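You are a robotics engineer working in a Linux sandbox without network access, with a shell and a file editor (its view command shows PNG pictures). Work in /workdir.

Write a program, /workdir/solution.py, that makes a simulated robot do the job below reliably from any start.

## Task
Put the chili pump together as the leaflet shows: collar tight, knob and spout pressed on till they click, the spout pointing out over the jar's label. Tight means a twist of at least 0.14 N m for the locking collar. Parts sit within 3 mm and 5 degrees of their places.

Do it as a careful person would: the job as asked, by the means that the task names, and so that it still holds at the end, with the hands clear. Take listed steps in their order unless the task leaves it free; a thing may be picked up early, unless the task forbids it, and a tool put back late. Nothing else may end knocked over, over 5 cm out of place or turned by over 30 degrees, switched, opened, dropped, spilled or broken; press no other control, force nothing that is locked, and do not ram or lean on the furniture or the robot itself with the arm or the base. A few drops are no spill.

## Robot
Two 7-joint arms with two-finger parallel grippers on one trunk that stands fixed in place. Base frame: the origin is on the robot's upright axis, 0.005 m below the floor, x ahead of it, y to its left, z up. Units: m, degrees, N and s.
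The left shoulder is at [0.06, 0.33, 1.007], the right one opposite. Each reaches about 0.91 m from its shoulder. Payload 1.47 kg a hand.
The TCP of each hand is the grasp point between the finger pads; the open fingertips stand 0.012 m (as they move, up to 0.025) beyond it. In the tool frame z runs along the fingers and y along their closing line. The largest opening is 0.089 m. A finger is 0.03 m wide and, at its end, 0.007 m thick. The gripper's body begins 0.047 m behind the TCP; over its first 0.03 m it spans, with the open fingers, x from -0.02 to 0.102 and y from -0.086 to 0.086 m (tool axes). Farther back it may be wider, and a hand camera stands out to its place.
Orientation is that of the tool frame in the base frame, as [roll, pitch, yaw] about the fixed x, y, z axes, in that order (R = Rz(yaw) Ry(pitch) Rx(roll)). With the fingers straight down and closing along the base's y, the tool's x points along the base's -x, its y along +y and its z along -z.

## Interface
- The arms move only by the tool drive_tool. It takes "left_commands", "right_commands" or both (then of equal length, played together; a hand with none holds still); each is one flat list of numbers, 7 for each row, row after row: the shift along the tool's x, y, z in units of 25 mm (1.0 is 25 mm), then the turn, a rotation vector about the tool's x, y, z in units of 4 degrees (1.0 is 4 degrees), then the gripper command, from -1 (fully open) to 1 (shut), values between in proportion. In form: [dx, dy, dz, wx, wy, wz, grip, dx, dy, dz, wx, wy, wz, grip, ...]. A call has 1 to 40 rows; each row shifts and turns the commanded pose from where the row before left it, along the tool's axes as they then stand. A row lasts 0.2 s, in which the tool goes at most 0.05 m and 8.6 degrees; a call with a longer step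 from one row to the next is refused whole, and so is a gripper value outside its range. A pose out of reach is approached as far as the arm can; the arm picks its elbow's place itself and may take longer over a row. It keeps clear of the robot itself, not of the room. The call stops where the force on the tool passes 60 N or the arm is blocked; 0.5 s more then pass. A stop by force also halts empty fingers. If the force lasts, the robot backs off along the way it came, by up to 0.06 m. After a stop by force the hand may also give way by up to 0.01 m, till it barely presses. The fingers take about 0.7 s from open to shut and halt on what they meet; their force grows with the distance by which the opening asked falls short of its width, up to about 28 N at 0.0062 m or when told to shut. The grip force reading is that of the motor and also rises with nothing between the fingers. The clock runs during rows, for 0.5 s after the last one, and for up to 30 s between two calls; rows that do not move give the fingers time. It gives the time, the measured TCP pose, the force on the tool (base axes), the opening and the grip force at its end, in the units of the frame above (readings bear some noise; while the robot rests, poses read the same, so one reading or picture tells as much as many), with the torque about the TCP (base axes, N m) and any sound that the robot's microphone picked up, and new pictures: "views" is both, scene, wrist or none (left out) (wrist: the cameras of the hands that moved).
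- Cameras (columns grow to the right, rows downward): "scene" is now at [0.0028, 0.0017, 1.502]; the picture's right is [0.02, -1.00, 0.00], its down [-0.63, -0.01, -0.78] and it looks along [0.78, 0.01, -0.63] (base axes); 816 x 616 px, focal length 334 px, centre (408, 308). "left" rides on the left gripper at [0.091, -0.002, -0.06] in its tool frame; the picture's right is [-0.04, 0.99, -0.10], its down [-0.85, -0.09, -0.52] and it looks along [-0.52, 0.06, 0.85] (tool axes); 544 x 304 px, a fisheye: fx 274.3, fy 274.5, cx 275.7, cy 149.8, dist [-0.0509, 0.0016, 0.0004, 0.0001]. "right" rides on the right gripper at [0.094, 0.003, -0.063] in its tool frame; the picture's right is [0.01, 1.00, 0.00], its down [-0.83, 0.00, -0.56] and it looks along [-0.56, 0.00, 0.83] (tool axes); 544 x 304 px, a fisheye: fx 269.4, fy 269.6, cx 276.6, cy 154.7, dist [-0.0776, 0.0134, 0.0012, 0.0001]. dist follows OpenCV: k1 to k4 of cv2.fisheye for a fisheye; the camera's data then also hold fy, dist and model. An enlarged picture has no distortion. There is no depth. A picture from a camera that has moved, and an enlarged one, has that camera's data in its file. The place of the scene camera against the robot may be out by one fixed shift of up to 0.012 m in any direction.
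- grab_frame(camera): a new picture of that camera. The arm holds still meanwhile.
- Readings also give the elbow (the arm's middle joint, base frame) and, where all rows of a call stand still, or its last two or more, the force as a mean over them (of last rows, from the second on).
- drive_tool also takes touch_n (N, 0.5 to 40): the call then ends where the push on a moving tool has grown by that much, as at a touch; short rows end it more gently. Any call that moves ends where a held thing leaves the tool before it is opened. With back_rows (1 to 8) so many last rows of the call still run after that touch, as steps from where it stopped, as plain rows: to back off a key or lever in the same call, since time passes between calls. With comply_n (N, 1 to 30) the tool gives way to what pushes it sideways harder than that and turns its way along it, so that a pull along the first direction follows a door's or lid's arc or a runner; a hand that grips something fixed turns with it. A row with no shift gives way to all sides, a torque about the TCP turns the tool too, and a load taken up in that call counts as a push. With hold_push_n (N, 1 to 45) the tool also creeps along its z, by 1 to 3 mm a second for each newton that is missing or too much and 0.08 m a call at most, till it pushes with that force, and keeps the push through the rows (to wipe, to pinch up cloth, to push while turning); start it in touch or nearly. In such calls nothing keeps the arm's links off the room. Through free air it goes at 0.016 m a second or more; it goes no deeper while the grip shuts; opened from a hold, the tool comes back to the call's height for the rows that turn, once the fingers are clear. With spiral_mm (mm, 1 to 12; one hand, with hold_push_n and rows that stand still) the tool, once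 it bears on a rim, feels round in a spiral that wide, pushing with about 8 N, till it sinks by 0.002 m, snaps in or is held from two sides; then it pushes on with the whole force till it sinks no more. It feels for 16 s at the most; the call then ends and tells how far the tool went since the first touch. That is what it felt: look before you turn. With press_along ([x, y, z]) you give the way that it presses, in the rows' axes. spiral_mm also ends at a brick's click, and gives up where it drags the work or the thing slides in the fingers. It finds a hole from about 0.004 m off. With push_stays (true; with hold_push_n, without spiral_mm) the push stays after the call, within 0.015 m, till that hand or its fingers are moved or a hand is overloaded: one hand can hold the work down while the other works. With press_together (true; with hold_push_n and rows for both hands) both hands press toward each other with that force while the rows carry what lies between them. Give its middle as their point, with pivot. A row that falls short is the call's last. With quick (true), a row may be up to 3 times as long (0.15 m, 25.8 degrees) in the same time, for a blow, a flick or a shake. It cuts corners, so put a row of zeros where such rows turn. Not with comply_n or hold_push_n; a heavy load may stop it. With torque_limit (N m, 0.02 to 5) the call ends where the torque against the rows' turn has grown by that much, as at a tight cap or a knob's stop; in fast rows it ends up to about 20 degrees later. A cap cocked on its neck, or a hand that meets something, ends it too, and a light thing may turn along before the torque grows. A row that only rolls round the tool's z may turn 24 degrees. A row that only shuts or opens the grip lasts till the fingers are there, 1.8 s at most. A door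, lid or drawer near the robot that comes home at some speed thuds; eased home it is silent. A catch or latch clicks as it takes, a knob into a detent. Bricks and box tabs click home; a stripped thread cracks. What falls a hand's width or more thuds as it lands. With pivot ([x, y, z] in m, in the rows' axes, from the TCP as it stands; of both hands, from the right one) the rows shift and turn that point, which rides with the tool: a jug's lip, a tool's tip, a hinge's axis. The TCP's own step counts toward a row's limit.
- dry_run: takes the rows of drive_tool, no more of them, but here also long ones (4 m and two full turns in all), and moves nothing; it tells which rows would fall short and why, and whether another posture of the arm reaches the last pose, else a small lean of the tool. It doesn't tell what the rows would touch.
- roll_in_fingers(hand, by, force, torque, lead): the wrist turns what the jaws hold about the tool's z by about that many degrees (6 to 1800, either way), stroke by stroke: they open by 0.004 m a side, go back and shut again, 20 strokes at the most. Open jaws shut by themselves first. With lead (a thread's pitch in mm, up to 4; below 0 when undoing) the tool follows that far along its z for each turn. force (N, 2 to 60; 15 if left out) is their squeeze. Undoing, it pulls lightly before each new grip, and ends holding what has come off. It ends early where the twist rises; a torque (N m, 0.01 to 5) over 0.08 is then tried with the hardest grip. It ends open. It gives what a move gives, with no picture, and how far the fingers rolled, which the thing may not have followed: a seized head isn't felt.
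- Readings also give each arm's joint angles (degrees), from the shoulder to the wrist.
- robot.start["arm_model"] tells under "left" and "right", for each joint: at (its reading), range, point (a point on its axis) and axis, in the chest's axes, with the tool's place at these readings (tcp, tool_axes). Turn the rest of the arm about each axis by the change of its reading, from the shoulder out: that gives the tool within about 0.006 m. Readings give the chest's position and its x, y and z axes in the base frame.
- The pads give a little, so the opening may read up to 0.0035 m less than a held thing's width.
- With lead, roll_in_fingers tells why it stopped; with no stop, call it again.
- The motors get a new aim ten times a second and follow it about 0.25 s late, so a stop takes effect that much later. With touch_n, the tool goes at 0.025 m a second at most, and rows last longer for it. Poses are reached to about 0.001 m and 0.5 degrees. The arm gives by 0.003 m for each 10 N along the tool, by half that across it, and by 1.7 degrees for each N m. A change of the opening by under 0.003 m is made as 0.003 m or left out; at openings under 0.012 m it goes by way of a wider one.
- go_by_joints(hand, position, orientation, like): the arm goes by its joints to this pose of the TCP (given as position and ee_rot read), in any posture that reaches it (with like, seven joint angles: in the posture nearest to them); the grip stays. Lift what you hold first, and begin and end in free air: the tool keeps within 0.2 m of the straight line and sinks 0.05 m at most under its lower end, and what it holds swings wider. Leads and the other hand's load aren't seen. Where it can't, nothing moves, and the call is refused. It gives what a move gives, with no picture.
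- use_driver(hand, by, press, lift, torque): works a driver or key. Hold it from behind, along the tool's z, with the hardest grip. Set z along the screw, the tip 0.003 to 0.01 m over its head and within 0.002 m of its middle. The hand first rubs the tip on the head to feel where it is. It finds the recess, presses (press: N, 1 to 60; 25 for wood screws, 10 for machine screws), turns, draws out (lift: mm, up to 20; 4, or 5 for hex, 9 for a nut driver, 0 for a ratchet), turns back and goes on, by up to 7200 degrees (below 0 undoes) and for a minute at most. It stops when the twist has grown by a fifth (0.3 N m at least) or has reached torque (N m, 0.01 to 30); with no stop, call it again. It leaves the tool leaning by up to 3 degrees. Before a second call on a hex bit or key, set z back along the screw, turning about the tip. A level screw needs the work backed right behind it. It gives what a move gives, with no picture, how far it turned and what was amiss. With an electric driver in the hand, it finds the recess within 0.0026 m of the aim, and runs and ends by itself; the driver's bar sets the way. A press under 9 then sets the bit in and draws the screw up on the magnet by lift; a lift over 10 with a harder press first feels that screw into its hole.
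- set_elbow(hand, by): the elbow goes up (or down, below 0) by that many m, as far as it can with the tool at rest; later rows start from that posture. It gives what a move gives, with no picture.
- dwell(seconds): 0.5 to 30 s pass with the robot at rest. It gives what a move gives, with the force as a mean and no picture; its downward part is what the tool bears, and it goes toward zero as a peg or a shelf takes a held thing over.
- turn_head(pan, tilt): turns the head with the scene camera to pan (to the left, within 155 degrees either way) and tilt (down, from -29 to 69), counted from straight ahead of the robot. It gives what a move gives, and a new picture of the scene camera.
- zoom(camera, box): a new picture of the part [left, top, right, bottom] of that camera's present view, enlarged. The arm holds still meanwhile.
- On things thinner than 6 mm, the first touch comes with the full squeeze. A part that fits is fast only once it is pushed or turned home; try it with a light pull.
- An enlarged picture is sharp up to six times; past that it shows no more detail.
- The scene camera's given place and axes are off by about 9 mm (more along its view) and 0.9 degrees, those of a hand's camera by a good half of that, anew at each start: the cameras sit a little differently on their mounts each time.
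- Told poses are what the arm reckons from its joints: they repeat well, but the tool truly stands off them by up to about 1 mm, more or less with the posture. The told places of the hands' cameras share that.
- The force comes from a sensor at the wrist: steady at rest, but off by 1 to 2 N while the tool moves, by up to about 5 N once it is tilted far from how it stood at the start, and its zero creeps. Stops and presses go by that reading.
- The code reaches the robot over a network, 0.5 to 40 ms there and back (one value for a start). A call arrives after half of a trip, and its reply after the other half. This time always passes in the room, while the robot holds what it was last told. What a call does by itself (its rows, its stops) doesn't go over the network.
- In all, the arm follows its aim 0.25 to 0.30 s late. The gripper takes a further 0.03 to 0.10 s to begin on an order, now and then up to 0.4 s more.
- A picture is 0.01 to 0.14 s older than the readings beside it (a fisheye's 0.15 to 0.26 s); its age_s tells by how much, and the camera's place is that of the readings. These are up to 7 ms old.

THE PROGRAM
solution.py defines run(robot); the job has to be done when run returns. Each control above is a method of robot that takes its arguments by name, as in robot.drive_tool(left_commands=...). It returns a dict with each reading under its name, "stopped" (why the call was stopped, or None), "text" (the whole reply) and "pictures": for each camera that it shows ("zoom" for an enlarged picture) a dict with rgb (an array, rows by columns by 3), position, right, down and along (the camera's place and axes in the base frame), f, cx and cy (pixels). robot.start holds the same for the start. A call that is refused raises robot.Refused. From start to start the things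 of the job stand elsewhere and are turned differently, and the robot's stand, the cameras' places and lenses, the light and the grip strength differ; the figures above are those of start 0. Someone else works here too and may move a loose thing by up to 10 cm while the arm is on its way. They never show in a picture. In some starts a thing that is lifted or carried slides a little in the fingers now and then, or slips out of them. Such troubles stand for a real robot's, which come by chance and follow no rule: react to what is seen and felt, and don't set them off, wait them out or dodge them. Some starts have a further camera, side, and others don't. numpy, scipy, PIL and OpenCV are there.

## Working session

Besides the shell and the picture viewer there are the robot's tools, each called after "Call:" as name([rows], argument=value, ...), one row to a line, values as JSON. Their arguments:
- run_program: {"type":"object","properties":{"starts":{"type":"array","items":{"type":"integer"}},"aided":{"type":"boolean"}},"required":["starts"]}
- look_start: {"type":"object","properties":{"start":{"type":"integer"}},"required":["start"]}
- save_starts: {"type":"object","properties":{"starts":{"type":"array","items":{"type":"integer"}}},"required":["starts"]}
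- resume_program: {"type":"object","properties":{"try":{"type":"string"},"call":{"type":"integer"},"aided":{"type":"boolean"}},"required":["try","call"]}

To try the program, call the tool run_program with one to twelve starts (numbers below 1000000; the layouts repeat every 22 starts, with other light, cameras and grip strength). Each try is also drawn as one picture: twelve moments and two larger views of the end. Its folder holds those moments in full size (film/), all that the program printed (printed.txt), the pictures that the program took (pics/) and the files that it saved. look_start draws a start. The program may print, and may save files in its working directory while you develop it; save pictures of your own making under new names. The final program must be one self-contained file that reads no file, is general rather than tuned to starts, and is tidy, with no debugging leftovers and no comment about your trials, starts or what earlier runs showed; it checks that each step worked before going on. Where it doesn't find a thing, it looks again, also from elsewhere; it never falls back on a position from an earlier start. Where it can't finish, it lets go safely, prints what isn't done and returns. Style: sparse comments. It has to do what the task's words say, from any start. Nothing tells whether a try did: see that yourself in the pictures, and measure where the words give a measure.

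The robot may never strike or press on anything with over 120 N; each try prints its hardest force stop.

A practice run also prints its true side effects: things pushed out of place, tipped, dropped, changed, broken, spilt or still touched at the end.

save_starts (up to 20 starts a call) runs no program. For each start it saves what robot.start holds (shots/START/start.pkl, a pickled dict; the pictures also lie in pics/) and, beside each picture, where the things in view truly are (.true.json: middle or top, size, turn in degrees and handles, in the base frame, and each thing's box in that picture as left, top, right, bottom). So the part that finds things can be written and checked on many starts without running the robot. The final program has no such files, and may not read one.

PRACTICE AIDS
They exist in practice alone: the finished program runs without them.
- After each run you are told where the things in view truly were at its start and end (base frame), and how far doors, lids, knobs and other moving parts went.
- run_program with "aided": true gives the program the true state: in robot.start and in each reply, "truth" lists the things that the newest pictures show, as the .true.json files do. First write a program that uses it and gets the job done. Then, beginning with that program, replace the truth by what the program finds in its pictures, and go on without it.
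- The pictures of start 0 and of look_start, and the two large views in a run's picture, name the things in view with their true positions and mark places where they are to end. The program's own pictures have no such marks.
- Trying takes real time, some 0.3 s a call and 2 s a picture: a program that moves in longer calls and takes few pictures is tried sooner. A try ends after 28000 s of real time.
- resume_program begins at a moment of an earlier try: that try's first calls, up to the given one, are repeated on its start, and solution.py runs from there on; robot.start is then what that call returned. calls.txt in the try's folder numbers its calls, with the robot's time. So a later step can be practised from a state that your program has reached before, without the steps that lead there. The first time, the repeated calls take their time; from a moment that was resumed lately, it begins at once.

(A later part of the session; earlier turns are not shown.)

View /workdir/runs/059_start201/film.png

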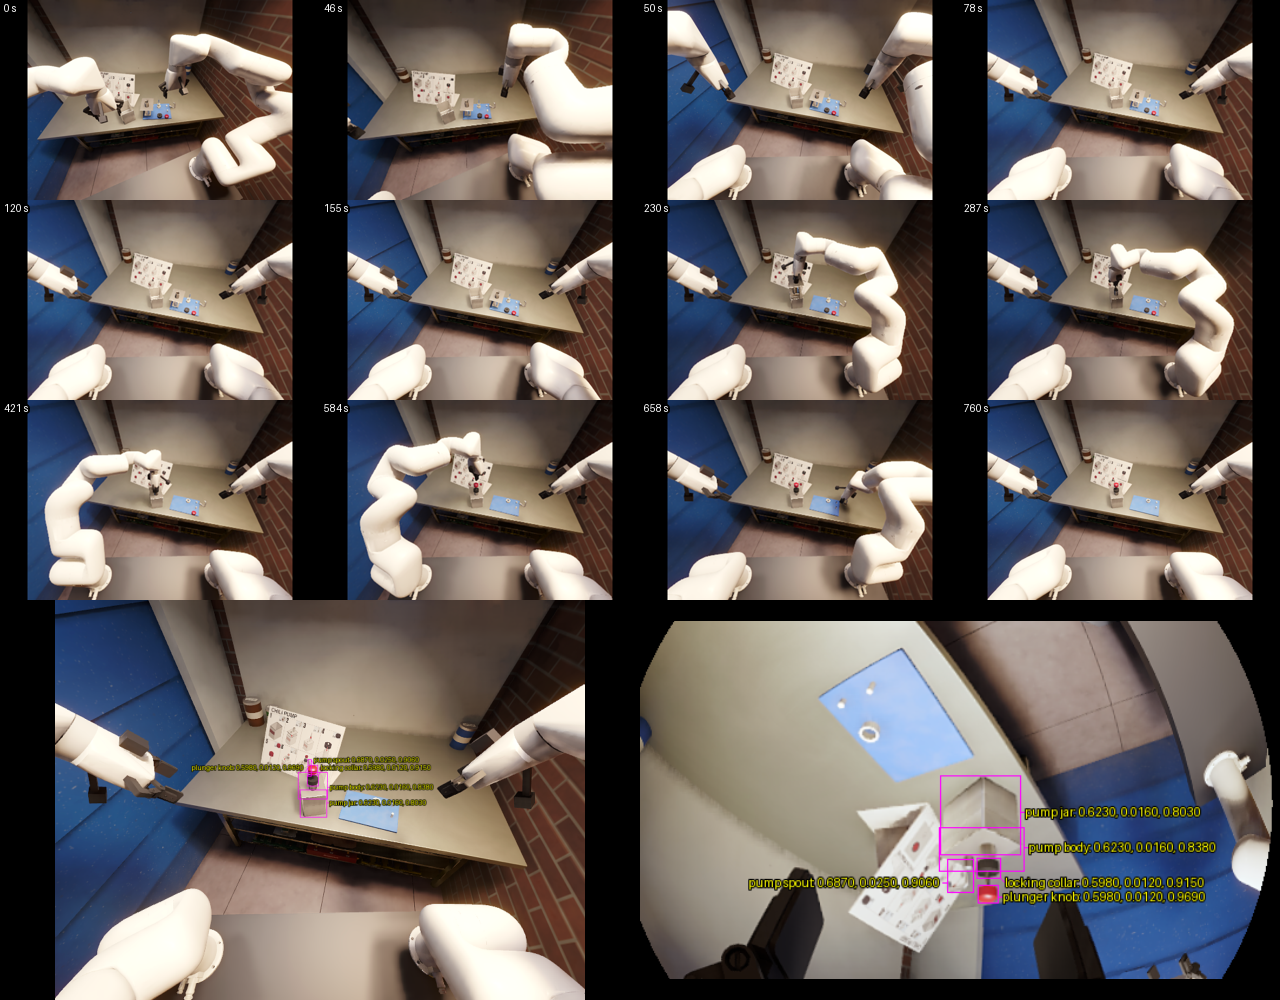

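Call:
run_program(starts=[212,213,214,215,216,217,218,219,220,221])

```text
start 212: the program ran to its end; ended at 710 s after 554 calls; force stops 0; side effects: none; picture: runs/060_start212/film.png
truly, at the start (base frame, m): pump jar middle [0.753, 0.192, 0.807], turned 151.0 degrees; pump body middle [0.66, 0.024, 0.836], turned 83.0 degrees; pump plunger middle [0.678, -0.087, 0.805], turned 138.0 degrees; locking collar middle [0.602, -0.075, 0.764], turned -16.0 degrees; plunger knob middle [0.582, -0.13, 0.766], turned 107.0 degrees; pump spout middle [0.658, -0.165, 0.763], turned 124.0 degrees; pump parts board middle [0.636, -0.061, 0.762], turned -98.0 degrees
truly, at the end (base frame, m): pump jar middle [0.731, 0.197, 0.807], turned 150.0 degrees; pump body middle [0.731, 0.198, 0.843], turned 150.0 degrees; pump plunger middle [0.718, 0.177, 0.924], turned 153.0 degrees; locking collar middle [0.718, 0.177, 0.919], turned 43.0 degrees; plunger knob middle [0.718, 0.177, 0.973], turned 137.0 degrees; pump spout middle [0.765, 0.254, 0.91], turned 148.0 degrees
The pump is put together.

start 213: the program ran to its end; ended at 944 s after 681 calls; force stops 0; side effects: none; picture: runs/060_start213/film.png
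truly, at the start (base frame, m): pump jar middle [0.665, 0.035, 0.806], turned 82.0 degrees; pump body middle [0.707, -0.176, 0.835], turned 10.0 degrees; pump plunger middle [0.738, -0.28, 0.804], turned 124.0 degrees; locking collar middle [0.629, -0.287, 0.763], turned -87.0 degrees; plunger knob middle [0.628, -0.355, 0.765], turned 173.0 degrees; pump spout middle [0.773, -0.383, 0.757], turned -64.0 degrees; pump parts board middle [0.701, -0.249, 0.761], turned -106.0 degrees
truly, at the end (base frame, m): pump jar middle [0.666, 0.035, 0.806], turned 82.0 degrees; pump body middle [0.666, 0.034, 0.842], turned 82.0 degrees; pump plunger middle [0.642, 0.037, 0.923], turned 162.0 degrees; locking collar middle [0.641, 0.038, 0.918], turned -7.0 degrees; plunger knob middle [0.642, 0.037, 0.972], turned 150.0 degrees; pump spout middle [0.73, 0.024, 0.909], turned 81.0 degrees
The pump is put together.

start 214: the program ran to its end; ended at 852 s after 629 calls; force stops 0; side effects: none; picture: runs/060_start214/film.png
truly, at the start (base frame, m): pump jar middle [0.658, 0.128, 0.804], turned 70.0 degrees; pump body middle [0.664, -0.09, 0.832], turned 108.0 degrees; pump plunger middle [0.755, -0.165, 0.801], turned 8.0 degrees; locking collar middle [0.64, -0.242, 0.761], turned -79.0 degrees; plunger knob middle [0.729, -0.212, 0.763], turned 64.0 degrees; pump spout middle [0.833, -0.252, 0.755], turned -28.0 degrees; pump parts board middle [0.706, -0.161, 0.759], turned -71.0 degrees
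truly, at the end (base frame, m): pump jar middle [0.66, 0.127, 0.804], turned 70.0 degrees; pump body middle [0.66, 0.128, 0.839], turned 70.0 degrees; pump plunger middle [0.637, 0.136, 0.92], turned 32.0 degrees; locking collar middle [0.637, 0.136, 0.916], turned 1.0 degrees; plunger knob middle [0.637, 0.136, 0.97], turned 60.0 degrees; pump spout middle [0.721, 0.105, 0.907], turned 70.0 degrees
The pump is put together.

start 215: the program ran to its end; ended at 890 s after 675 calls; force stops 0; side effects: none; picture: runs/060_start215/film.png
truly, at the start (base frame, m): pump jar middle [0.659, 0.332, 0.799], turned 90.0 degrees; pump body middle [0.614, 0.148, 0.827], turned 148.0 degrees; pump plunger middle [0.664, 0.082, 0.796], turned -83.0 degrees; locking collar middle [0.529, 0.085, 0.756], turned 118.0 degrees; pump spout middle [0.635, 0.003, 0.754], turned 17.0 degrees; pump parts board middle [0.617, 0.094, 0.753], turned -81.0 degrees
truly, at the end (base frame, m): pump jar middle [0.668, 0.332, 0.799], turned 90.0 degrees; pump body middle [0.669, 0.331, 0.834], turned 90.0 degrees; pump plunger middle [0.644, 0.331, 0.915], turned -68.0 degrees; locking collar middle [0.644, 0.331, 0.911], turned 156.0 degrees; plunger knob middle [0.644, 0.331, 0.965], turned 13.0 degrees; pump spout middle [0.737, 0.331, 0.902], turned 90.0 degrees
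Not done: spout.

start 216: the program ran to its end; ended at 824 s after 566 calls; force stops 0; side effects: none; picture: runs/060_start216/film.png
truly, at the start (base frame, m): pump jar middle [0.683, 0.197, 0.799], turned 86.0 degrees; pump body middle [0.696, 0.084, 0.816], turned -94.0 degrees; pump plunger middle [0.723, -0.132, 0.796], turned -21.0 degrees; locking collar middle [0.684, -0.205, 0.756], turned 107.0 degrees; plunger knob middle [0.594, -0.154, 0.758], turned 114.0 degrees; pump spout middle [0.8, -0.197, 0.745], turned 151.0 degrees
truly, at the end (base frame, m): pump jar middle [0.685, 0.197, 0.799], turned 86.0 degrees; pump body middle [0.685, 0.196, 0.834], turned 86.0 degrees; pump plunger middle [0.66, 0.198, 0.915], turned 39.0 degrees; locking collar middle [0.66, 0.198, 0.911], turned -179.0 degrees; plunger knob middle [0.66, 0.198, 0.965], turned 113.0 degrees; pump spout middle [0.75, 0.192, 0.902], turned 87.0 degrees
The pump is put together.

start 217: the program ran to its end; ended at 885 s after 652 calls; force stops 0; side effects: none; picture: runs/060_start217/film.png
truly, at the start (base frame, m): pump jar middle [0.718, 0.147, 0.808], turned 26.0 degrees; pump body middle [0.625, -0.068, 0.836], turned 177.0 degrees; pump plunger middle [0.639, -0.166, 0.805], turned 109.0 degrees; locking collar middle [0.528, -0.148, 0.765], turned 165.0 degrees; plunger knob middle [0.571, -0.19, 0.767], turned -74.0 degrees; pump spout middle [0.701, -0.206, 0.754], turned 21.0 degrees
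truly, at the end (base frame, m): pump jar middle [0.723, 0.147, 0.808], turned 25.0 degrees; pump body middle [0.723, 0.147, 0.843], turned 25.0 degrees; pump plunger middle [0.713, 0.17, 0.924], turned 127.0 degrees; locking collar middle [0.713, 0.17, 0.92], turned 163.0 degrees; plunger knob middle [0.713, 0.17, 0.974], turned -2.0 degrees; pump spout middle [0.749, 0.087, 0.911], turned 22.0 degrees
The pump is put together.

start 218: the program ran to its end; ended at 772 s after 588 calls; force stops 0; side effects: none; picture: runs/060_start218/film.png
truly, at the start (base frame, m): pump jar middle [0.638, 0.058, 0.804], turned 57.0 degrees; pump body middle [0.715, -0.119, 0.833], turned 81.0 degrees; pump plunger middle [0.727, -0.225, 0.802], turned 16.0 degrees; locking collar middle [0.615, -0.201, 0.761], turned -39.0 degrees; plunger knob middle [0.582, -0.281, 0.763], turned 29.0 degrees; pump spout middle [0.761, -0.345, 0.755], turned -90.0 degrees; pump parts board middle [0.688, -0.195, 0.759], turned -102.0 degrees
truly, at the end (base frame, m): pump jar middle [0.638, 0.052, 0.804], turned 52.0 degrees; pump body middle [0.638, 0.052, 0.84], turned 52.0 degrees; pump plunger middle [0.618, 0.067, 0.921], turned 30.0 degrees; locking collar middle [0.618, 0.067, 0.916], turned -68.0 degrees; plunger knob middle [0.618, 0.067, 0.97], turned 1.0 degrees; pump spout middle [0.689, 0.012, 0.907], turned 52.0 degrees
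The pump is put together.

start 219: the program ran to its end; ended at 641 s after 505 calls; force stops 0; side effects: none; picture: runs/060_start219/film.png
truly, at the start (base frame, m): pump jar middle [0.64, 0.215, 0.804], turned 158.0 degrees; pump body middle [0.632, 0.038, 0.832], turned -133.0 degrees; pump plunger middle [0.67, -0.069, 0.801], turned -78.0 degrees; locking collar middle [0.57, -0.038, 0.761], turned 44.0 degrees; plunger knob middle [0.692, -0.13, 0.763], turned 62.0 degrees; pump spout middle [0.613, -0.25, 0.75], turned 117.0 degrees; pump parts board middle [0.627, -0.045, 0.758], turned -95.0 degrees
truly, at the end (base frame, m): pump jar middle [0.641, 0.215, 0.804], turned 158.0 degrees; pump body middle [0.641, 0.215, 0.839], turned 158.0 degrees; pump plunger middle [0.632, 0.192, 0.92], turned -56.0 degrees; locking collar middle [0.632, 0.192, 0.916], turned 98.0 degrees; plunger knob middle [0.632, 0.192, 0.97], turned 41.0 degrees; pump spout middle [0.666, 0.275, 0.907], turned 158.0 degrees
The pump is put together.

start 220: the program ran to its end; ended at 704 s after 531 calls; force stops 0; side effects: none; picture: runs/060_start220/film.png
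truly, at the start (base frame, m): pump jar middle [0.643, 0.178, 0.808], turned 117.0 degrees; pump body middle [0.649, -0.017, 0.836], turned -94.0 degrees; pump plunger middle [0.686, -0.109, 0.805], turned -11.0 degrees; locking collar middle [0.55, -0.161, 0.765], turned 146.0 degrees; plunger knob middle [0.6, -0.224, 0.757], turned 2.0 degrees; pump spout middle [0.698, -0.231, 0.758], turned -87.0 degrees
truly, at the end (base frame, m): pump jar middle [0.639, 0.177, 0.808], turned 117.0 degrees; pump body middle [0.64, 0.178, 0.843], turned 117.0 degrees; pump plunger middle [0.618, 0.166, 0.924], turned -2.0 degrees; locking collar middle [0.618, 0.166, 0.92], turned 134.0 degrees; plunger knob middle [0.618, 0.166, 0.974], turned -36.0 degrees; pump spout middle [0.698, 0.206, 0.911], turned 114.0 degrees
The pump is put together.

start 221: the program ran to its end; ended at 1138 s after 792 calls; force stops 0; side effects: none; picture: runs/060_start221/film.png
truly, at the start (base frame, m): pump jar middle [0.674, 0.215, 0.797], turned 154.0 degrees; pump body middle [0.695, -0.015, 0.825], turned 93.0 degrees; pump plunger middle [0.691, -0.097, 0.794], turned 169.0 degrees; locking collar middle [0.569, -0.004, 0.754], turned 104.0 degrees; plunger knob middle [0.584, -0.14, 0.756], turned -34.0 degrees; pump spout middle [0.712, -0.252, 0.743], turned 159.0 degrees
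truly, at the end (base frame, m): pump jar middle [0.675, 0.213, 0.797], turned 155.0 degrees; pump body middle [0.675, 0.213, 0.832], turned 155.0 degrees; pump plunger middle [0.665, 0.19, 0.913], turned -172.0 degrees; locking collar middle [0.664, 0.19, 0.909], turned 169.0 degrees; plunger knob middle [0.665, 0.19, 0.963], turned 1.0 degrees; pump spout middle [0.703, 0.272, 0.9], turned 155.0 degrees
The pump is put together.
```

```bash
cd /workdir && ls && ls src dev && cmp solution.py /tmp/final_059.py && echo same
```

```text
__pycache__
dev
pics
rec
runs
shots
solution.py
src
start0
view
dev:
askew.py
debug.py
drop.py
dropb.py
drops.py
e1.py
e2.py
e3.py
e4.py
e5.py
e6.py
e7.py
errs.py
ex.sh
fing.pkl
fing.py
fing2.py
geo.py
kk.py
l.sh
lib.py
light.py
light2.py
mk.sh
mont.py
mounts.pkl
nip.py
p.sh
rec.py
rec2.py
replay.py
s.sh
sub.py
t1.py
t10.py
t2.py
t3.py
t4.py
t5.py
t6.py
t7.py
t8.py
t9.py
tab.py
tail.py
v.sh
why.py
x1.py
x2.py
x3.py
x4.py
x5.py
x6.py
x7.py
x8.py
x9.py
xb2.py
xbase.py
y1.py
y2.py
y3.py
z1.py

src:
a_geom.py
b_shapes.py
c_fit.py
d_search.py
e_arm.py
f_world.py
g_plan.py
h_rig.py
i_eyes.py
j_job.py
same
```

```bash
cd /workdir && cat src/j_job.py
```

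```text
# ---------------------------------------------------------------- the job

TIGHT = 0.24  # N m, safely over what is asked
PITCH = 0.002
# A part that comes to rest higher than this above its place bears on a rim.
CAUGHT = {'body': 0.004, 'plunger': 0.0492, 'collar': 0.008, 'knob': 0.007, 'spout': 0.007}
# Where a part is pressed, and how far off their middle tilted fingertips touch it.
CROWNS = {'plunger': ((0, 0, 0.1), 0), 'knob': ((0, 0, 0.023), 0.013), 'spout': ((0, -0.011, 0.061), 0.010)}
STIRRING = np.diff([np.sin(a / 4) * np.array([np.cos(a), np.sin(a), 0]) for a in np.linspace(0, 4 * np.pi, 11)], axis=0)
EASING = (0.35, 0.3, 0.2, 0.1, 0.05, 0)


class Load:
    def __init__(self, arm, name, grasp, width):
        self.arm, self.name, self.grasp, self.width = arm, name, grasp, width


class Job:
    def __init__(self, robot):
        self.rig, self.world = Rig(robot), World()
        self.eyes, self.planner = Eyes(self.rig, self.world), Planner(self.world, self.rig.arms)
        self.load = None
        self.parked, self.homes = set(self.rig.arms), {}
        self.labelled, self.drawn, self.tight, self.straddles = False, False, False, 0

    # ------------------------------------------------------------ getting about

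    def travel(self, arm, goal, may_go_back=True):
        rig, load = self.rig, self.load
        other = next(other for other in rig.arms if other is not arm)
        self.park(other)
        self.parked.discard(arm)
        things = [*self.world.besides(load and load.name), rig.links(other),
                  Thing('gripper', rig.gripper(other).shape, rig.tool(other))]
        points = rig.gripper(arm).points
        if load:
            points = np.vstack([points, apply(inv(load.grasp), SHAPES[load.name].points)])
        upright = load.grasp if load and load.name == 'body' else DOWN
        try:
            postures, tools = self.planner.way(arm, rig.angles(arm), rig.tool(arm), goal, points, things, upright, bool(load))
        except NoWay:
            if load or not may_go_back or arm not in self.homes:
                raise
            rig.pass_through(arm, self.planner.way_back(arm, rig.angles(arm), self.homes[arm], points, things))
            return self.travel(arm, goal, False)
        rig.pass_through(arm, postures)
        time = np.linspace(0, 1, len(tools) // 3 + 2)
        stopped = rig.drive(arm, tools[np.round((len(tools) - 1) * time ** 2 * (3 - 2 * time)).astype(int)])
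        self.feel_load()
        if stopped:
            raise Trouble(stopped)
        if norm(rig.tool(arm)[:3, 3] - goal[:3, 3]) > 0.002:
            rig.move(arm, goal)

    def park(self, *arms):
        for arm in arms:
            if arm not in self.parked and not (self.load and self.load.arm is arm):
                self.travel(arm, arm.rest)
                self.rig.grip(arm, OPEN)
                self.parked.add(arm)
                self.homes[arm] = self.rig.angles(arm)

    def watch(self, point):
        """Lets both hands rest with their cameras facing a point."""
        for arm in self.rig.arms:
            inward, tools = -np.sign(arm.shoulder[1]) * np.array([0, 0.04, 0.08]), []
            for y, lean in itertools.product(inward, range(0, 31, 5)):
                place = arm.shoulder + REST + (0, y, 0)
                tools += list(shift(*place) @ turn('z', heading(point - place)) @ turn('y', -lean) @ DOWN @ spins(range(0, 360, 5)))
            tools = np.array(tools)
            cameras, (_, wrists, *_, rolls) = tools @ self.rig.mounts[arm.name], arm.posture(tools)
            cost = (arm.strain(tools) + (angle(cameras[:, :3, 2], point - cameras[:, :3, 3]) / 12) ** 2
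                    + 10 * (rolls * arm.posture(arm.rest)[5] < 0) + 20 * np.abs(tools[:, 1, 3] - arm.shoulder[1])
                    + 200 * np.maximum(ARM_RADIUS + 0.035 - inside(self.world.walls, wrists), 0))
            arm.rest = tools[cost.argmin()]
            self.parked.discard(arm)
            self.park(arm)

    def look_round(self, arm):
        """Views with the hand pointing at the work and rolled to either side: they tell how its camera is tilted."""
        point, views = self.world.focus, []
        side = np.sign(arm.posture(arm.rest)[5])
        aims = np.array([shift(*point) @ turn('z', heading(point - arm.shoulder)) @ turn('y', -lean) @ DOWN
                         @ shift(z=-0.26 / np.cos(np.radians(lean))) for lean in range(15, 50, 5)])
        with contextlib.suppress(Trouble):
            for tool in aims[arm.strain(aims).argmin()] @ spins(side * np.array([100, 0, -100])):
                self.travel(arm, tool)
                views.append(self.rig.zoom(arm.name, point, 0.26))
        self.park(arm)
        return [view for view in views if view]

    def prepare(self):
        rig, eyes = self.rig, self.eyes
        for arm in rig.arms:
            self.parked.discard(arm)
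            self.park(arm)
            if not eyes.calibrate_hand(arm):
                rig.move(arm, arm.rest @ turn('y', 20))
                eyes.calibrate_hand(arm)
                rig.move(arm, arm.rest)
        for y in (0, 0.3, -0.3):
            rig.turn_head(np.mean([arm.shoulder for arm in rig.arms], axis=0) + (0.6, y, -0.2))
            if eyes.find_board():
                middle = self.world.things['board'].at * [1, 0.5, 1] + 0.08 * UP
                rig.turn_head(middle * [1, 0, 1])
                eyes.find_table()
                self.watch(middle)
                if eyes.match_cameras():
                    return
        raise Trouble('the parts board was not found')

    # ------------------------------------------------------------ keeping track of things

    def peek(self, point, along=-UP):
        """Lets a free hand's camera look at a point, about along that direction."""
        options = []
        for arm in self.rig.arms if not self.load else ():
            toward = turn('z', heading(point - arm.shoulder))
            for lean, spin in itertools.product((0, 20, 40), spins(range(-135, 136, 45))):
                turned = toward @ turn('y', -lean) @ DOWN @ spin
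                camera = turned @ self.rig.mounts[arm.name]
                tool = shift(*point - camera[:3, 3] - 0.42 * camera[:3, 2]) @ turned
                options.append((arm.strain(tool) + angle(camera[:3, 2], along) / 10, arm, tool))
        for cost, arm, tool in sorted(options, key=lambda option: option[0])[:3]:
            if np.isfinite(cost):
                with contextlib.suppress(Trouble):
                    return self.travel(arm, tool)

    def searches(self, name, hint):
        """Ever wider searches: near the hint, on and in the jar, all over the table, from above, and in any pose."""
        world, seek = self.world, self.eyes.seek
        hint, board, jar = np.r_[hint[:2], world.level], world.things['board'], world.things.get('jar')
        around = 0.17 + 2 * SHAPES[name].radius
        yield seek(name, hint, around, 0)
        for oddness in (1, 2):
            yield seek(name, hint, around, oddness)
            for height in ((0.125, 0.09, 0.055, 0.02) if name == 'body' else (0.128,)) if jar else ():
                yield seek(name, jar.point(JAR_HEIGHT * UP), 0.09 + SHAPES[name].radius / 2, oddness, jar.at[2] + height)
            for place in ((0.05, 0, 0), (0.05, -0.4, 0), (0.05, 0.45, 0), (0.35, 0, 0)):
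                yield seek(name, board.at + place, 0.25, 2 - oddness)
            for thing in filter(None, (jar, board)):
                behind = thing.at + 0.08 * oddness * unit(thing.at * [1, 1, 0])
                self.peek(behind)
                yield seek(name, behind, 0.2, 1)
            self.park(*self.rig.arms)

    def discover(self, name, hint, patience=None, best=(0, None)):
        for guess in itertools.islice(self.searches(name, hint), patience):
            best = max(best, guess, key=lambda guess: guess[0])
            if best[0] > SURE + 0.05:
                break
        return best[1] if best[0] > LIKELY else None

    def find(self, name):
        """Makes sure of where a loose thing is now."""
        world = self.world
        near_place = name in ORDER[1:] and name in world.things and world.misfit(name)[0] < 0.04
        for hands_clear in (False, True):
            if near_place and self.eyes.gauge(name) or (hands_clear or not near_place) and self.eyes.confirm(name):
                return
            self.park(*self.rig.arms)
        last = world.things.pop(name, None)
        thing = self.discover(name, last.middle, None, self.eyes.judge(last)) if last else self.discover(name, world.focus)
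        if not thing:
            raise Lost(f'the {name} was not found')
        world.things[name] = thing

    def find_jar(self):
        last = self.world.things.get('jar')
        self.find('jar')
        jar = self.world.things['jar']
        along = jar.pose[:3, 1] * np.sign(jar.pose[:3, 1] @ jar.at)
        if last and jar.pose[:3, 1] @ last.pose[:3, 1] < 0:
            jar.pose = jar.pose @ turn('z', 180)
        self.labelled = self.labelled and bool(last) and angle(jar.pose[:3, 1], last.pose[:3, 1]) < 45
        for side in (1, -1, 0):
            if self.eyes.read_label() or self.labelled:
                self.labelled = True
                return
            self.peek(jar.middle, side * along - UP)
        del self.world.things['jar']
        raise Lost('the label was not seen')

    def find_pump(self):
        """Makes sure of where the jar is, with the parts that are in it."""
        world, eyes = self.world, self.eyes
        if not eyes.confirm('body' if world.fitted else 'jar'):
            self.park(*self.rig.arms)
            if not world.fitted:
                self.find_jar()
            elif not eyes.confirm('body'):
                last = {part: world.things.pop(part) for part in ('jar', *world.fitted)}
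                pump = self.discover('pump', last['jar'].at)
                world.things.update(last)
                if not pump:
                    raise Lost('the jar was not found')
                world.things['body'] = make('body', pump.pose @ SEATS['body'])
        world.reseat()

    # ------------------------------------------------------------ holding

    def feel_load(self):
        load = self.load
        if load:
            self.world.things[load.name] = make(load.name, self.rig.tool(load.arm) @ inv(load.grasp))
            if self.rig.width(load.arm) < min(load.width - 0.005, 0.012):
                self.load = None
                raise Trouble(f'the {load.name} is not in the fingers')

    def held(self):
        """The held part, free to have slid, swung and rolled between the pads."""
        self.feel_load()
        part, pads = self.world.things[self.load.name], self.rig.pads(self.load.arm)
        x, _, z = part.pose[:3, 2] @ pads[:3, :3]
        part.doubt, part.hinge = (0.006, 0.0003, 0.006, 0.7, 5, 4), pads @ turn('y', heading((z, x)))
        return part

    def look_at_load(self):
        load, part = self.load, self.held()
        tool, views, best = self.rig.tool(load.arm), self.eyes.close_views(part), (0, None)
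        swings = [part.hinge @ turn('y', swung) @ inv(part.hinge) for swung in sorted(range(-90, 91, 10), key=abs)]
        for change in swings + [shift(z=-slid) for slid in np.arange(0.008, 0.6 * part.shape.radius, 0.008)]:
            guess = copy.copy(part)
            guess.pose = change @ part.pose
            score = trial(guess, views, self.world.besides(), (0.012, 0.006, 0.003, 0.0015, 0.0008)[part.name != 'body':])
            best = max(best, (score, guess), key=lambda guess: guess[0])
            if score > SURE:
                break
        if best[0] > LIKELY:
            load.grasp = inv(best[1].pose) @ tool
        self.feel_load()

    def close_on(self, arm, tool, width):
        if self.rig.creep(arm, tool, 5) > 0.0035:
            self.withdraw(arm, width)
            raise Trouble('the fingers met something on their way')
        self.rig.grip(arm, 0)
        if not -0.0045 < self.rig.width(arm) - width < 0.0025:
            self.withdraw(arm, width)
            raise Trouble('the grip is not as wide as the part')

    def withdraw(self, arm, width):
        """Opens the hand and draws it back till nothing is left between the fingers."""
        rig, world = self.rig, self.world
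        rig.grip(arm, max(width, rig.width(arm) - 0.008) + SPARE)
        self.load, tool = None, rig.tool(arm)
        for distance in STANDOFF + np.array([0, 0.015, 0.03]):
            if world.clearance(apply(backed(tool, distance), gripper(0).points), world.besides()).min() > 0.012:
                break
        rig.drive(arm, straight(tool, backed(tool, distance), 0.012))

    def approach(self, arm, tool, width):
        self.rig.grip(arm, width + SPARE)
        self.travel(arm, backed(tool))

    def take(self, name):
        world, rig, planner = self.world, self.rig, self.planner
        for _ in range(4):
            choice, planned = planner.pick(name), world.things[name].pose
            arm, tool, width = choice.arm, choice.tools[0], choice.width
            grasp = inv(planned) @ tool
            planner.tried.append(tool)
            self.approach(arm, tool, width)
            for thing in world.besides(name, 'leaflet', *world.fitted):
                if thing.distance(tool[None, :3, 3])[0] < 0.06:
                    self.eyes.confirm(thing.name)
            self.find(name)
            world.rest_on_table(name)
            seen = world.things[name].pose
            if gap(name, planned, seen) < 0.01 and np.isfinite(planner.tightness(name, seen @ grasp, width, choice.slack + 0.15)):
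                if norm(offset(rig.tool(arm), backed(tool))) > 0.05:  # the hand has made way for a look
                    self.approach(arm, tool, width)
                rig.move(arm, backed(seen @ grasp, 0.035))
                self.close_on(arm, seen @ grasp, width)
                self.load = Load(arm, name, grasp, width)
                return
        raise Trouble(f'the {name} cannot be gripped')

    def lift(self):
        world, load, part = self.world, self.load, self.held()
        if load.name != 'body' or not world.entered('body'):
            start, goal = self.rig.tool(load.arm), lifted(part) @ load.grasp
            goals = np.array([shift(*share * (start - goal)[:2, 3]) @ goal for share in np.linspace(0, 0.8, 5)])
            free = world.clearance(apply(goals @ inv(load.grasp), part.shape.points), world.besides(load.name)).min(1)
            self.rig.drive(load.arm, straight(start, goals[np.minimum(free, 0.012).round(3).argmax()], 0.008, 3))
        self.look_at_load()

    def set_down(self, tool):
        """Sets the held part on the table, unless it has shifted in the fingers on the way."""
        load = self.load
        self.travel(load.arm, shift(z=LIFT) @ tool)
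        expected = self.world.things[load.name].pose
        self.look_at_load()
        if gap(load.name, expected, self.world.things[load.name].pose) > 0.01:
< truncated lines 297-329 >
        for attempt in range(1 if name == 'body' else 3):  # the body would drag the jar along
            if attempt:
                rig.push(arm, 8, spiral_mm=3)
                home = shift(*(rig.tool(arm) - home)[:2, 3]) @ home
            rig.creep(arm, shift(z=-0.009) @ home, 3.5, 0.002)
            self.feel_load()
            touches.append(rig.tool(arm)[2, 3])
            if (rig.tool(arm) - home)[2, 3] > CAUGHT[name]:
                self.look_at_load()
                slid = (self.world.seat(name) @ self.load.grasp - home)[2, 3]
                home = shift(z=slid * (slid > 0.004)) @ home
            high = (rig.tool(arm) - home)[2, 3]
            if high < -0.006:
                break
            if high < CAUGHT[name] or name == 'plunger' and touches[0] - touches[-1] > 0.0025:
                if name in ('plunger', 'spout'):
                    self.bear(arm, name, home, unloaded, 29)  # the pads slide at about this force
                if name == 'body' and not self.drawn:
                    self.draw_near(arm)
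                return True
        return False

    def draw_near(self, arm):
        """Slides the jar a little nearer by the body in it, if it stands too far off for pressing the spout on."""
        world, rig, jar, start = self.world, self.rig, self.world.things['jar'], self.rig.tool(arm)
        slide = shift(*0.03 * unit(min(((each.shoulder - jar.at) * [1, 1, 0] for each in rig.arms), key=norm)))
        room = min(thing.distance(apply(slide @ jar.pose, jar.shape.points)).min() for thing in world.besides('jar', 'body'))
        if room > 0.005 and not Planner(world.finished(), rig.arms).astride(0).arm:
            rig.creep(arm, slide @ start, 10)
            self.drawn, jar.pose = True, shift(*(rig.tool(arm) - start)[:2, 3]) @ jar.pose

    def bear(self, arm, name, home, unloaded, most=45):
        """Pushes a part down, ever harder, till it is home. The arm is kept in line as it bends; a part that sticks is rocked."""
        rig, seat, force, stalls, bent = self.rig, self.world.seat(name), 13, 0, np.zeros(6)
        axes, pivot = np.kron(np.eye(2), home[:3, :3]), (inv(home) @ seat)[:3, 3].tolist()
        while stalls < 3 and (name == 'plunger' or not rig.clicked):
            tool = rig.tool(arm)
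            if (tool - home)[2, 3] < (0.0015 if name == 'plunger' else -0.006):
                break
            mend = 0.7 * offset(seat, tool @ inv(home) @ seat) * [1, 1, 0, 1, 1, 1]
            mend[:2] += np.clip(0.0003 * (rig.reading(arm, 'force') - unloaded)[:2], -0.002, 0.002)
            steps = np.c_[0 * STIRRING - 0.0005 * stalls * UP, np.radians(0.7 * stalls + (name == 'plunger')) * STIRRING]
            stopped = rig.push(arm, force, (steps + mend / len(steps)) @ axes, pivot=pivot)
            if stopped and 'blocked' not in stopped:
                return
            sunk, bent = (tool - rig.tool(arm))[2, 3], (bent + mend) * (not stopped)
            stalls += force == most and sunk < 0.0025
            force = min(force + 8 * int(sunk < 0.005), most)
        rig.push(arm, max(1, unloaded[2] + 1), np.outer(EASING, -bent) @ axes, pivot=pivot)

    def deliver(self):
        world, rig, load = self.world, self.rig, self.load
        for attempt in range(5):
            if attempt:
                self.find_pump()
            tool, on_pump = self.planner.place(load)
            if not on_pump:
                if self.set_down(tool):
                    return
                continue
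            load.grasp, rise = inv(world.seat(load.name)) @ tool, world.rise(load.name)
            if load.name == 'spout' and not attempt and world.misfit('spout')[0] > 0.02:
                with contextlib.suppress(NoWay):
                    self.travel(load.arm, shift(z=0.12) @ tool)  # for a look before going down beside the knob
                continue
            if not world.entered(load.name):
                self.travel(load.arm, shift(z=rise) @ tool)
            home = self.align(rise)
            if home is not None and load.name == 'body' and rig.creep(load.arm, shift(z=0.016) @ home, 5) < 0.004:
                home = self.align(0.014)
            if home is not None:
                if self.sink(home):
                    return
                rig.creep(load.arm, shift(z=0.012) @ rig.tool(load.arm), 5)
                self.feel_load()
        raise Trouble(f'the {load.name} does not go into its place')

    # ------------------------------------------------------------ making fast

    def stroke(self, name, sweeps):
        """The best grasp for turning a part by one of the sweeps, and that sweep."""
        starts, grasps, choices = twins(name, self.world.things[name].pose), grasps_of(name), {}
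        for arm, (sweep, extra) in itertools.product(self.rig.arms, sweeps.items()):
            stages = [self.planner.options(arm, name, starts @ spin, grasps, 0, extra)
                      for spin in spins(np.linspace(0, sweep, int(abs(sweep)) // 30 + 2))]
            stages[0].cost = np.mean([stage.cost for stage in stages], axis=0)
            choices[self.planner.choose(arm, name, stages[0])] = sweep
        best = best_of(choices, f'no hand can turn the {name}')
        return best.arm, inv(self.world.things[name].pose) @ best.tools[0], best.width, choices[best]

    def tighten(self):
        """Screws the collar down, then nips it up. Bearing on it keeps the jar from turning along."""
        world, rig = self.world, self.rig
        high, snug, self.tight = world.misfit('collar')[1], False, False
        collar = world.things['collar'] = make('collar', shift(z=high) @ world.seat('collar'))
        arm, grasp, width, sweep = self.stroke('collar', {-165: 0, -105: 0.4, -60: 1, -30: 3})
        self.approach(arm, collar.pose @ grasp, width)
        for _ in range(int(2000 / -sweep)):
            if self.tight or not self.eyes.confirm('body'):
                break
            collar.pose = pose(collar.pose[:3, :3], world.seat('collar')[:3, 3] + high * UP)
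            unloaded, zero = rig.reading(arm, 'force'), rig.moment(arm, collar.at)
            self.close_on(arm, collar.pose @ grasp, width)
            if snug:
                for _ in range(14):
                    rig.twist(arm, collar.at, -2, 16)
                    if (rig.moment(arm, collar.at) - zero)[2] > TIGHT:
                        self.tight = True
                        break
                snug = False
            else:
                snug = rig.twist(arm, collar.at, sweep, 10, torque_limit=0.12)
                high = max(high + sweep / 360 * PITCH, 0)
            rig.push(arm, max(1, unloaded[2] + 1))
            rig.grip(arm, width + SPARE)
            rig.twist(arm, collar.at, wrap(heading((collar.pose @ grasp @ inv(rig.tool(arm)))[:3, 0])))
        self.withdraw(arm, width)

    def snap(self, arm, name, home, unloaded, zero):
        """Presses ever harder till the part clicks. The push is kept aimed at its socket, or it would jam there."""
        rig, socket, touch = self.rig, self.world.socket(name), self.rig.tool(arm)
        lever, per_newton, bent = CROWNS[name][0][2] - SOCKET, np.zeros(3), np.zeros(3)
        for count, force in enumerate((8, 16, 24, 31, 36, 39, 39, 45, 45, 45)):
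            error = (home - rig.tool(arm))[:3, 3]
            if rig.clicked or error[2] > 0.008:
                break
            mend = force * per_newton - bent + error * [0.7, 0.7, 0]
            steps = (0.00025 * count * STIRRING + mend / len(STIRRING)) @ home[:3, :3]
            stopped = rig.push(arm, force, np.pad(steps, ((0, 2), (0, 3))))
            bent = force * per_newton * (not stopped)
            if stopped:
                rig.drive(arm, straight(rig.tool(arm), touch))
            else:
                aside = np.cross(rig.moment(arm, socket) - zero, UP) / lever / max(force, 16)
                per_newton = np.clip(per_newton + 0.0004 * np.clip(aside, -0.3, 0.3), -0.0003, 0.0003)
        rig.push(arm, max(1, unloaded[2] + 1), np.outer(EASING, np.r_[-bent @ home[:3, :3], 0, 0, 0]))

    def press(self, name):
        """Presses a part home with the shut fingertips."""
        world, rig, planner = self.world, self.rig, self.planner
        (crown, edge), part = CROWNS[name], world.things[name]
        pokes = Grasps([(spin @ turn('y', tilt) @ DOWN @ shift(-edge * np.sign(tilt), 0, -fingertip(0)), -SPARE, abs(tilt) / 15)
                        for tilt in range(-28, 29, 7) for spin in spins(range(0, 360, 30)) if tilt or name != 'knob'])
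        top = pose(at=part.point(crown))
        best = best_of([planner.choose(arm, name, planner.options(arm, name, top[None], pokes, 0.025)) for arm in rig.arms],
                       f'no hand can press the {name}')
        arm, poke = best.arm, inv(top) @ best.tools[0]
        rig.grip(arm, 0)
        self.travel(arm, shift(z=0.025) @ top @ poke)
        if self.eyes.compare(part, crown[2]):
            top, unloaded, zero = part.point(crown), rig.reading(arm, 'force'), rig.moment(arm, world.socket(name))
            rig.move(arm, shift(*top + 0.008 * UP) @ poke)
            rig.creep(arm, shift(*top - 0.01 * UP) @ poke, 4)
            home = shift(*apply(world.seat(name), crown) - top) @ rig.tool(arm)
            if name == 'plunger':
                self.bear(arm, name, home, unloaded)
            else:
                self.snap(arm, name, home, unloaded, zero)
            rig.drive(arm, straight(rig.tool(arm), shift(z=0.04) @ rig.tool(arm), 0.008))

    def straddle(self):
        """Grips the spout's bend from above, which keeps it aimed, and presses on its shoulder; tells whether a hand can."""
        world, rig, part, best = self.world, self.rig, self.world.things['spout'], self.planner.astride(0.5)
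        self.straddles += 1
        if not best.arm or self.straddles > 3:
            return False
        arm, grasp = best.arm, inv(world.seat('spout')) @ best.tools[0]
        self.approach(arm, best.tools[0], best.width)
        if self.eyes.compare(part, 0.03):
            unloaded, home = rig.reading(arm, 'force'), world.seat('spout') @ grasp
            astride = nudged(home, 0.6 * offset(part.pose @ grasp, home))
            rig.move(arm, backed(astride, 0.045))
            self.close_on(arm, astride, best.width)
            rig.move(arm, shift(z=(astride - home)[2, 3]) @ home)
            self.bear(arm, 'spout', home, unloaded)
            self.withdraw(arm, best.width)
        return True

    # ------------------------------------------------------------ the steps

    def advance(self, name):
        """Does the next thing that a part needs; tells whether it needs nothing more."""
        world = self.world
        self.find_pump()
        if name in ('knob', 'spout') and self.rig.clicked:
            return True
        self.find(name)
        if name == 'plunger' and world.body_askew and not world.entered(name):
            world.fitted.clear()
            return False
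        if world.entered(name):
            self.eyes.compare(world.things[name], SHAPES[name].middle[2])
            if name == 'spout' and abs(world.misfit(name)[3]) < 20 and self.straddle():
                return False
        sideways, high, tilt, yaw = world.misfit(name)
        askew = {'body': max(sideways, high) > 0.003 or tilt > 1.7 or abs(yaw) > 3, 'plunger': tilt > 6 and high > 0.042,
                 'spout': abs(yaw) > 3}
        if not world.entered(name) or askew.get(name):
            self.take(name)
            self.lift()
            self.deliver()
            self.feel_load()
            self.withdraw(self.load.arm, self.load.width)
        elif name == 'body' or high < 0.002 and (name == 'plunger' or name == 'collar' and self.tight):
            return True
        elif name == 'collar':
            self.tighten()
        else:
            self.press(name)
        return False

    def let_go(self):
        """Puts down whatever is held, on a free spot if there is a way to one."""
        with contextlib.suppress(Trouble):
            if self.load and not self.world.entered(self.load.name):
                self.set_down(self.planner.lay_aside(self.load))
        if self.load:
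            arm, width = self.load.arm, self.load.width
            self.rig.creep(arm, shift(z=self.world.level - self.rig.tool(arm)[2, 3]) @ self.rig.tool(arm), 4)
            with contextlib.suppress(Trouble):
                self.feel_load()
            self.withdraw(arm, width)

    def install(self, name):
        """Works on the first part that is not in its place, till this one is."""
        world, reason, patience = self.world, f'the {name} does not go home', 24
        self.planner.tried.clear()
        self.rig.clicked = False
        while name not in world.fitted:
            if patience <= 0:
                raise Trouble(reason)
            due, patience = ORDER[len(world.fitted)], patience - 1
            try:
                if self.advance(due):
                    world.fitted.append(due)
                    world.reseat()
            except Trouble as trouble:
                reason, patience = trouble, patience - 11 * isinstance(trouble, Lost)
                self.let_go()

    def survey(self):
        world = self.world
        for name in ('body', 'jar', 'leaflet', *ORDER[1:]):
            thing = self.discover(name, world.things['board'].at, 2)
            if thing:
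                world.things[name] = thing
            if thing and name == 'jar':
                self.watch(world.focus + 0.04 * UP)
                self.eyes.match_cameras()
        self.eyes.match_cameras([view for arm in self.rig.arms for view in self.look_round(arm)])
        self.eyes.remember()
        self.find_jar()

    def inspect(self):
        """With the hands clear, strikes off the parts that are seen not to sit as they should."""
        world = self.world
        self.park(*self.rig.arms)
        self.find_pump()
        wrong = ['body'] if world.body_askew else []
        for name in ORDER[2:]:
            part = make(name, world.seat(name))
            views = self.eyes.compare(part, part.shape.middle[2])
            world.things[name] = part
            sideways, high, _, yaw = np.abs(world.misfit(name))
            if not views or agreement(part, views, world.besides()) < LIKELY or max(sideways, high) > 0.003 or yaw > 5:
                wrong.append(name)
        world.fitted = [name for name in world.fitted if name not in wrong]

    def assemble(self):
        self.prepare()
        self.survey()
        for name in ORDER:
            self.install(name)
        self.inspect()


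def run(robot):
    job = Job(robot)
    try:
        job.assemble()
    except Trouble as trouble:
        print(f'Stopped: {trouble}.')
    with contextlib.suppress(Trouble):
        job.let_go()
        job.park(*job.rig.arms)
    missing = [name for name in ORDER if name not in job.world.fitted]
    print('Not done: ' + ', '.join(missing) + '.' if missing else 'The pump is put together.')
```

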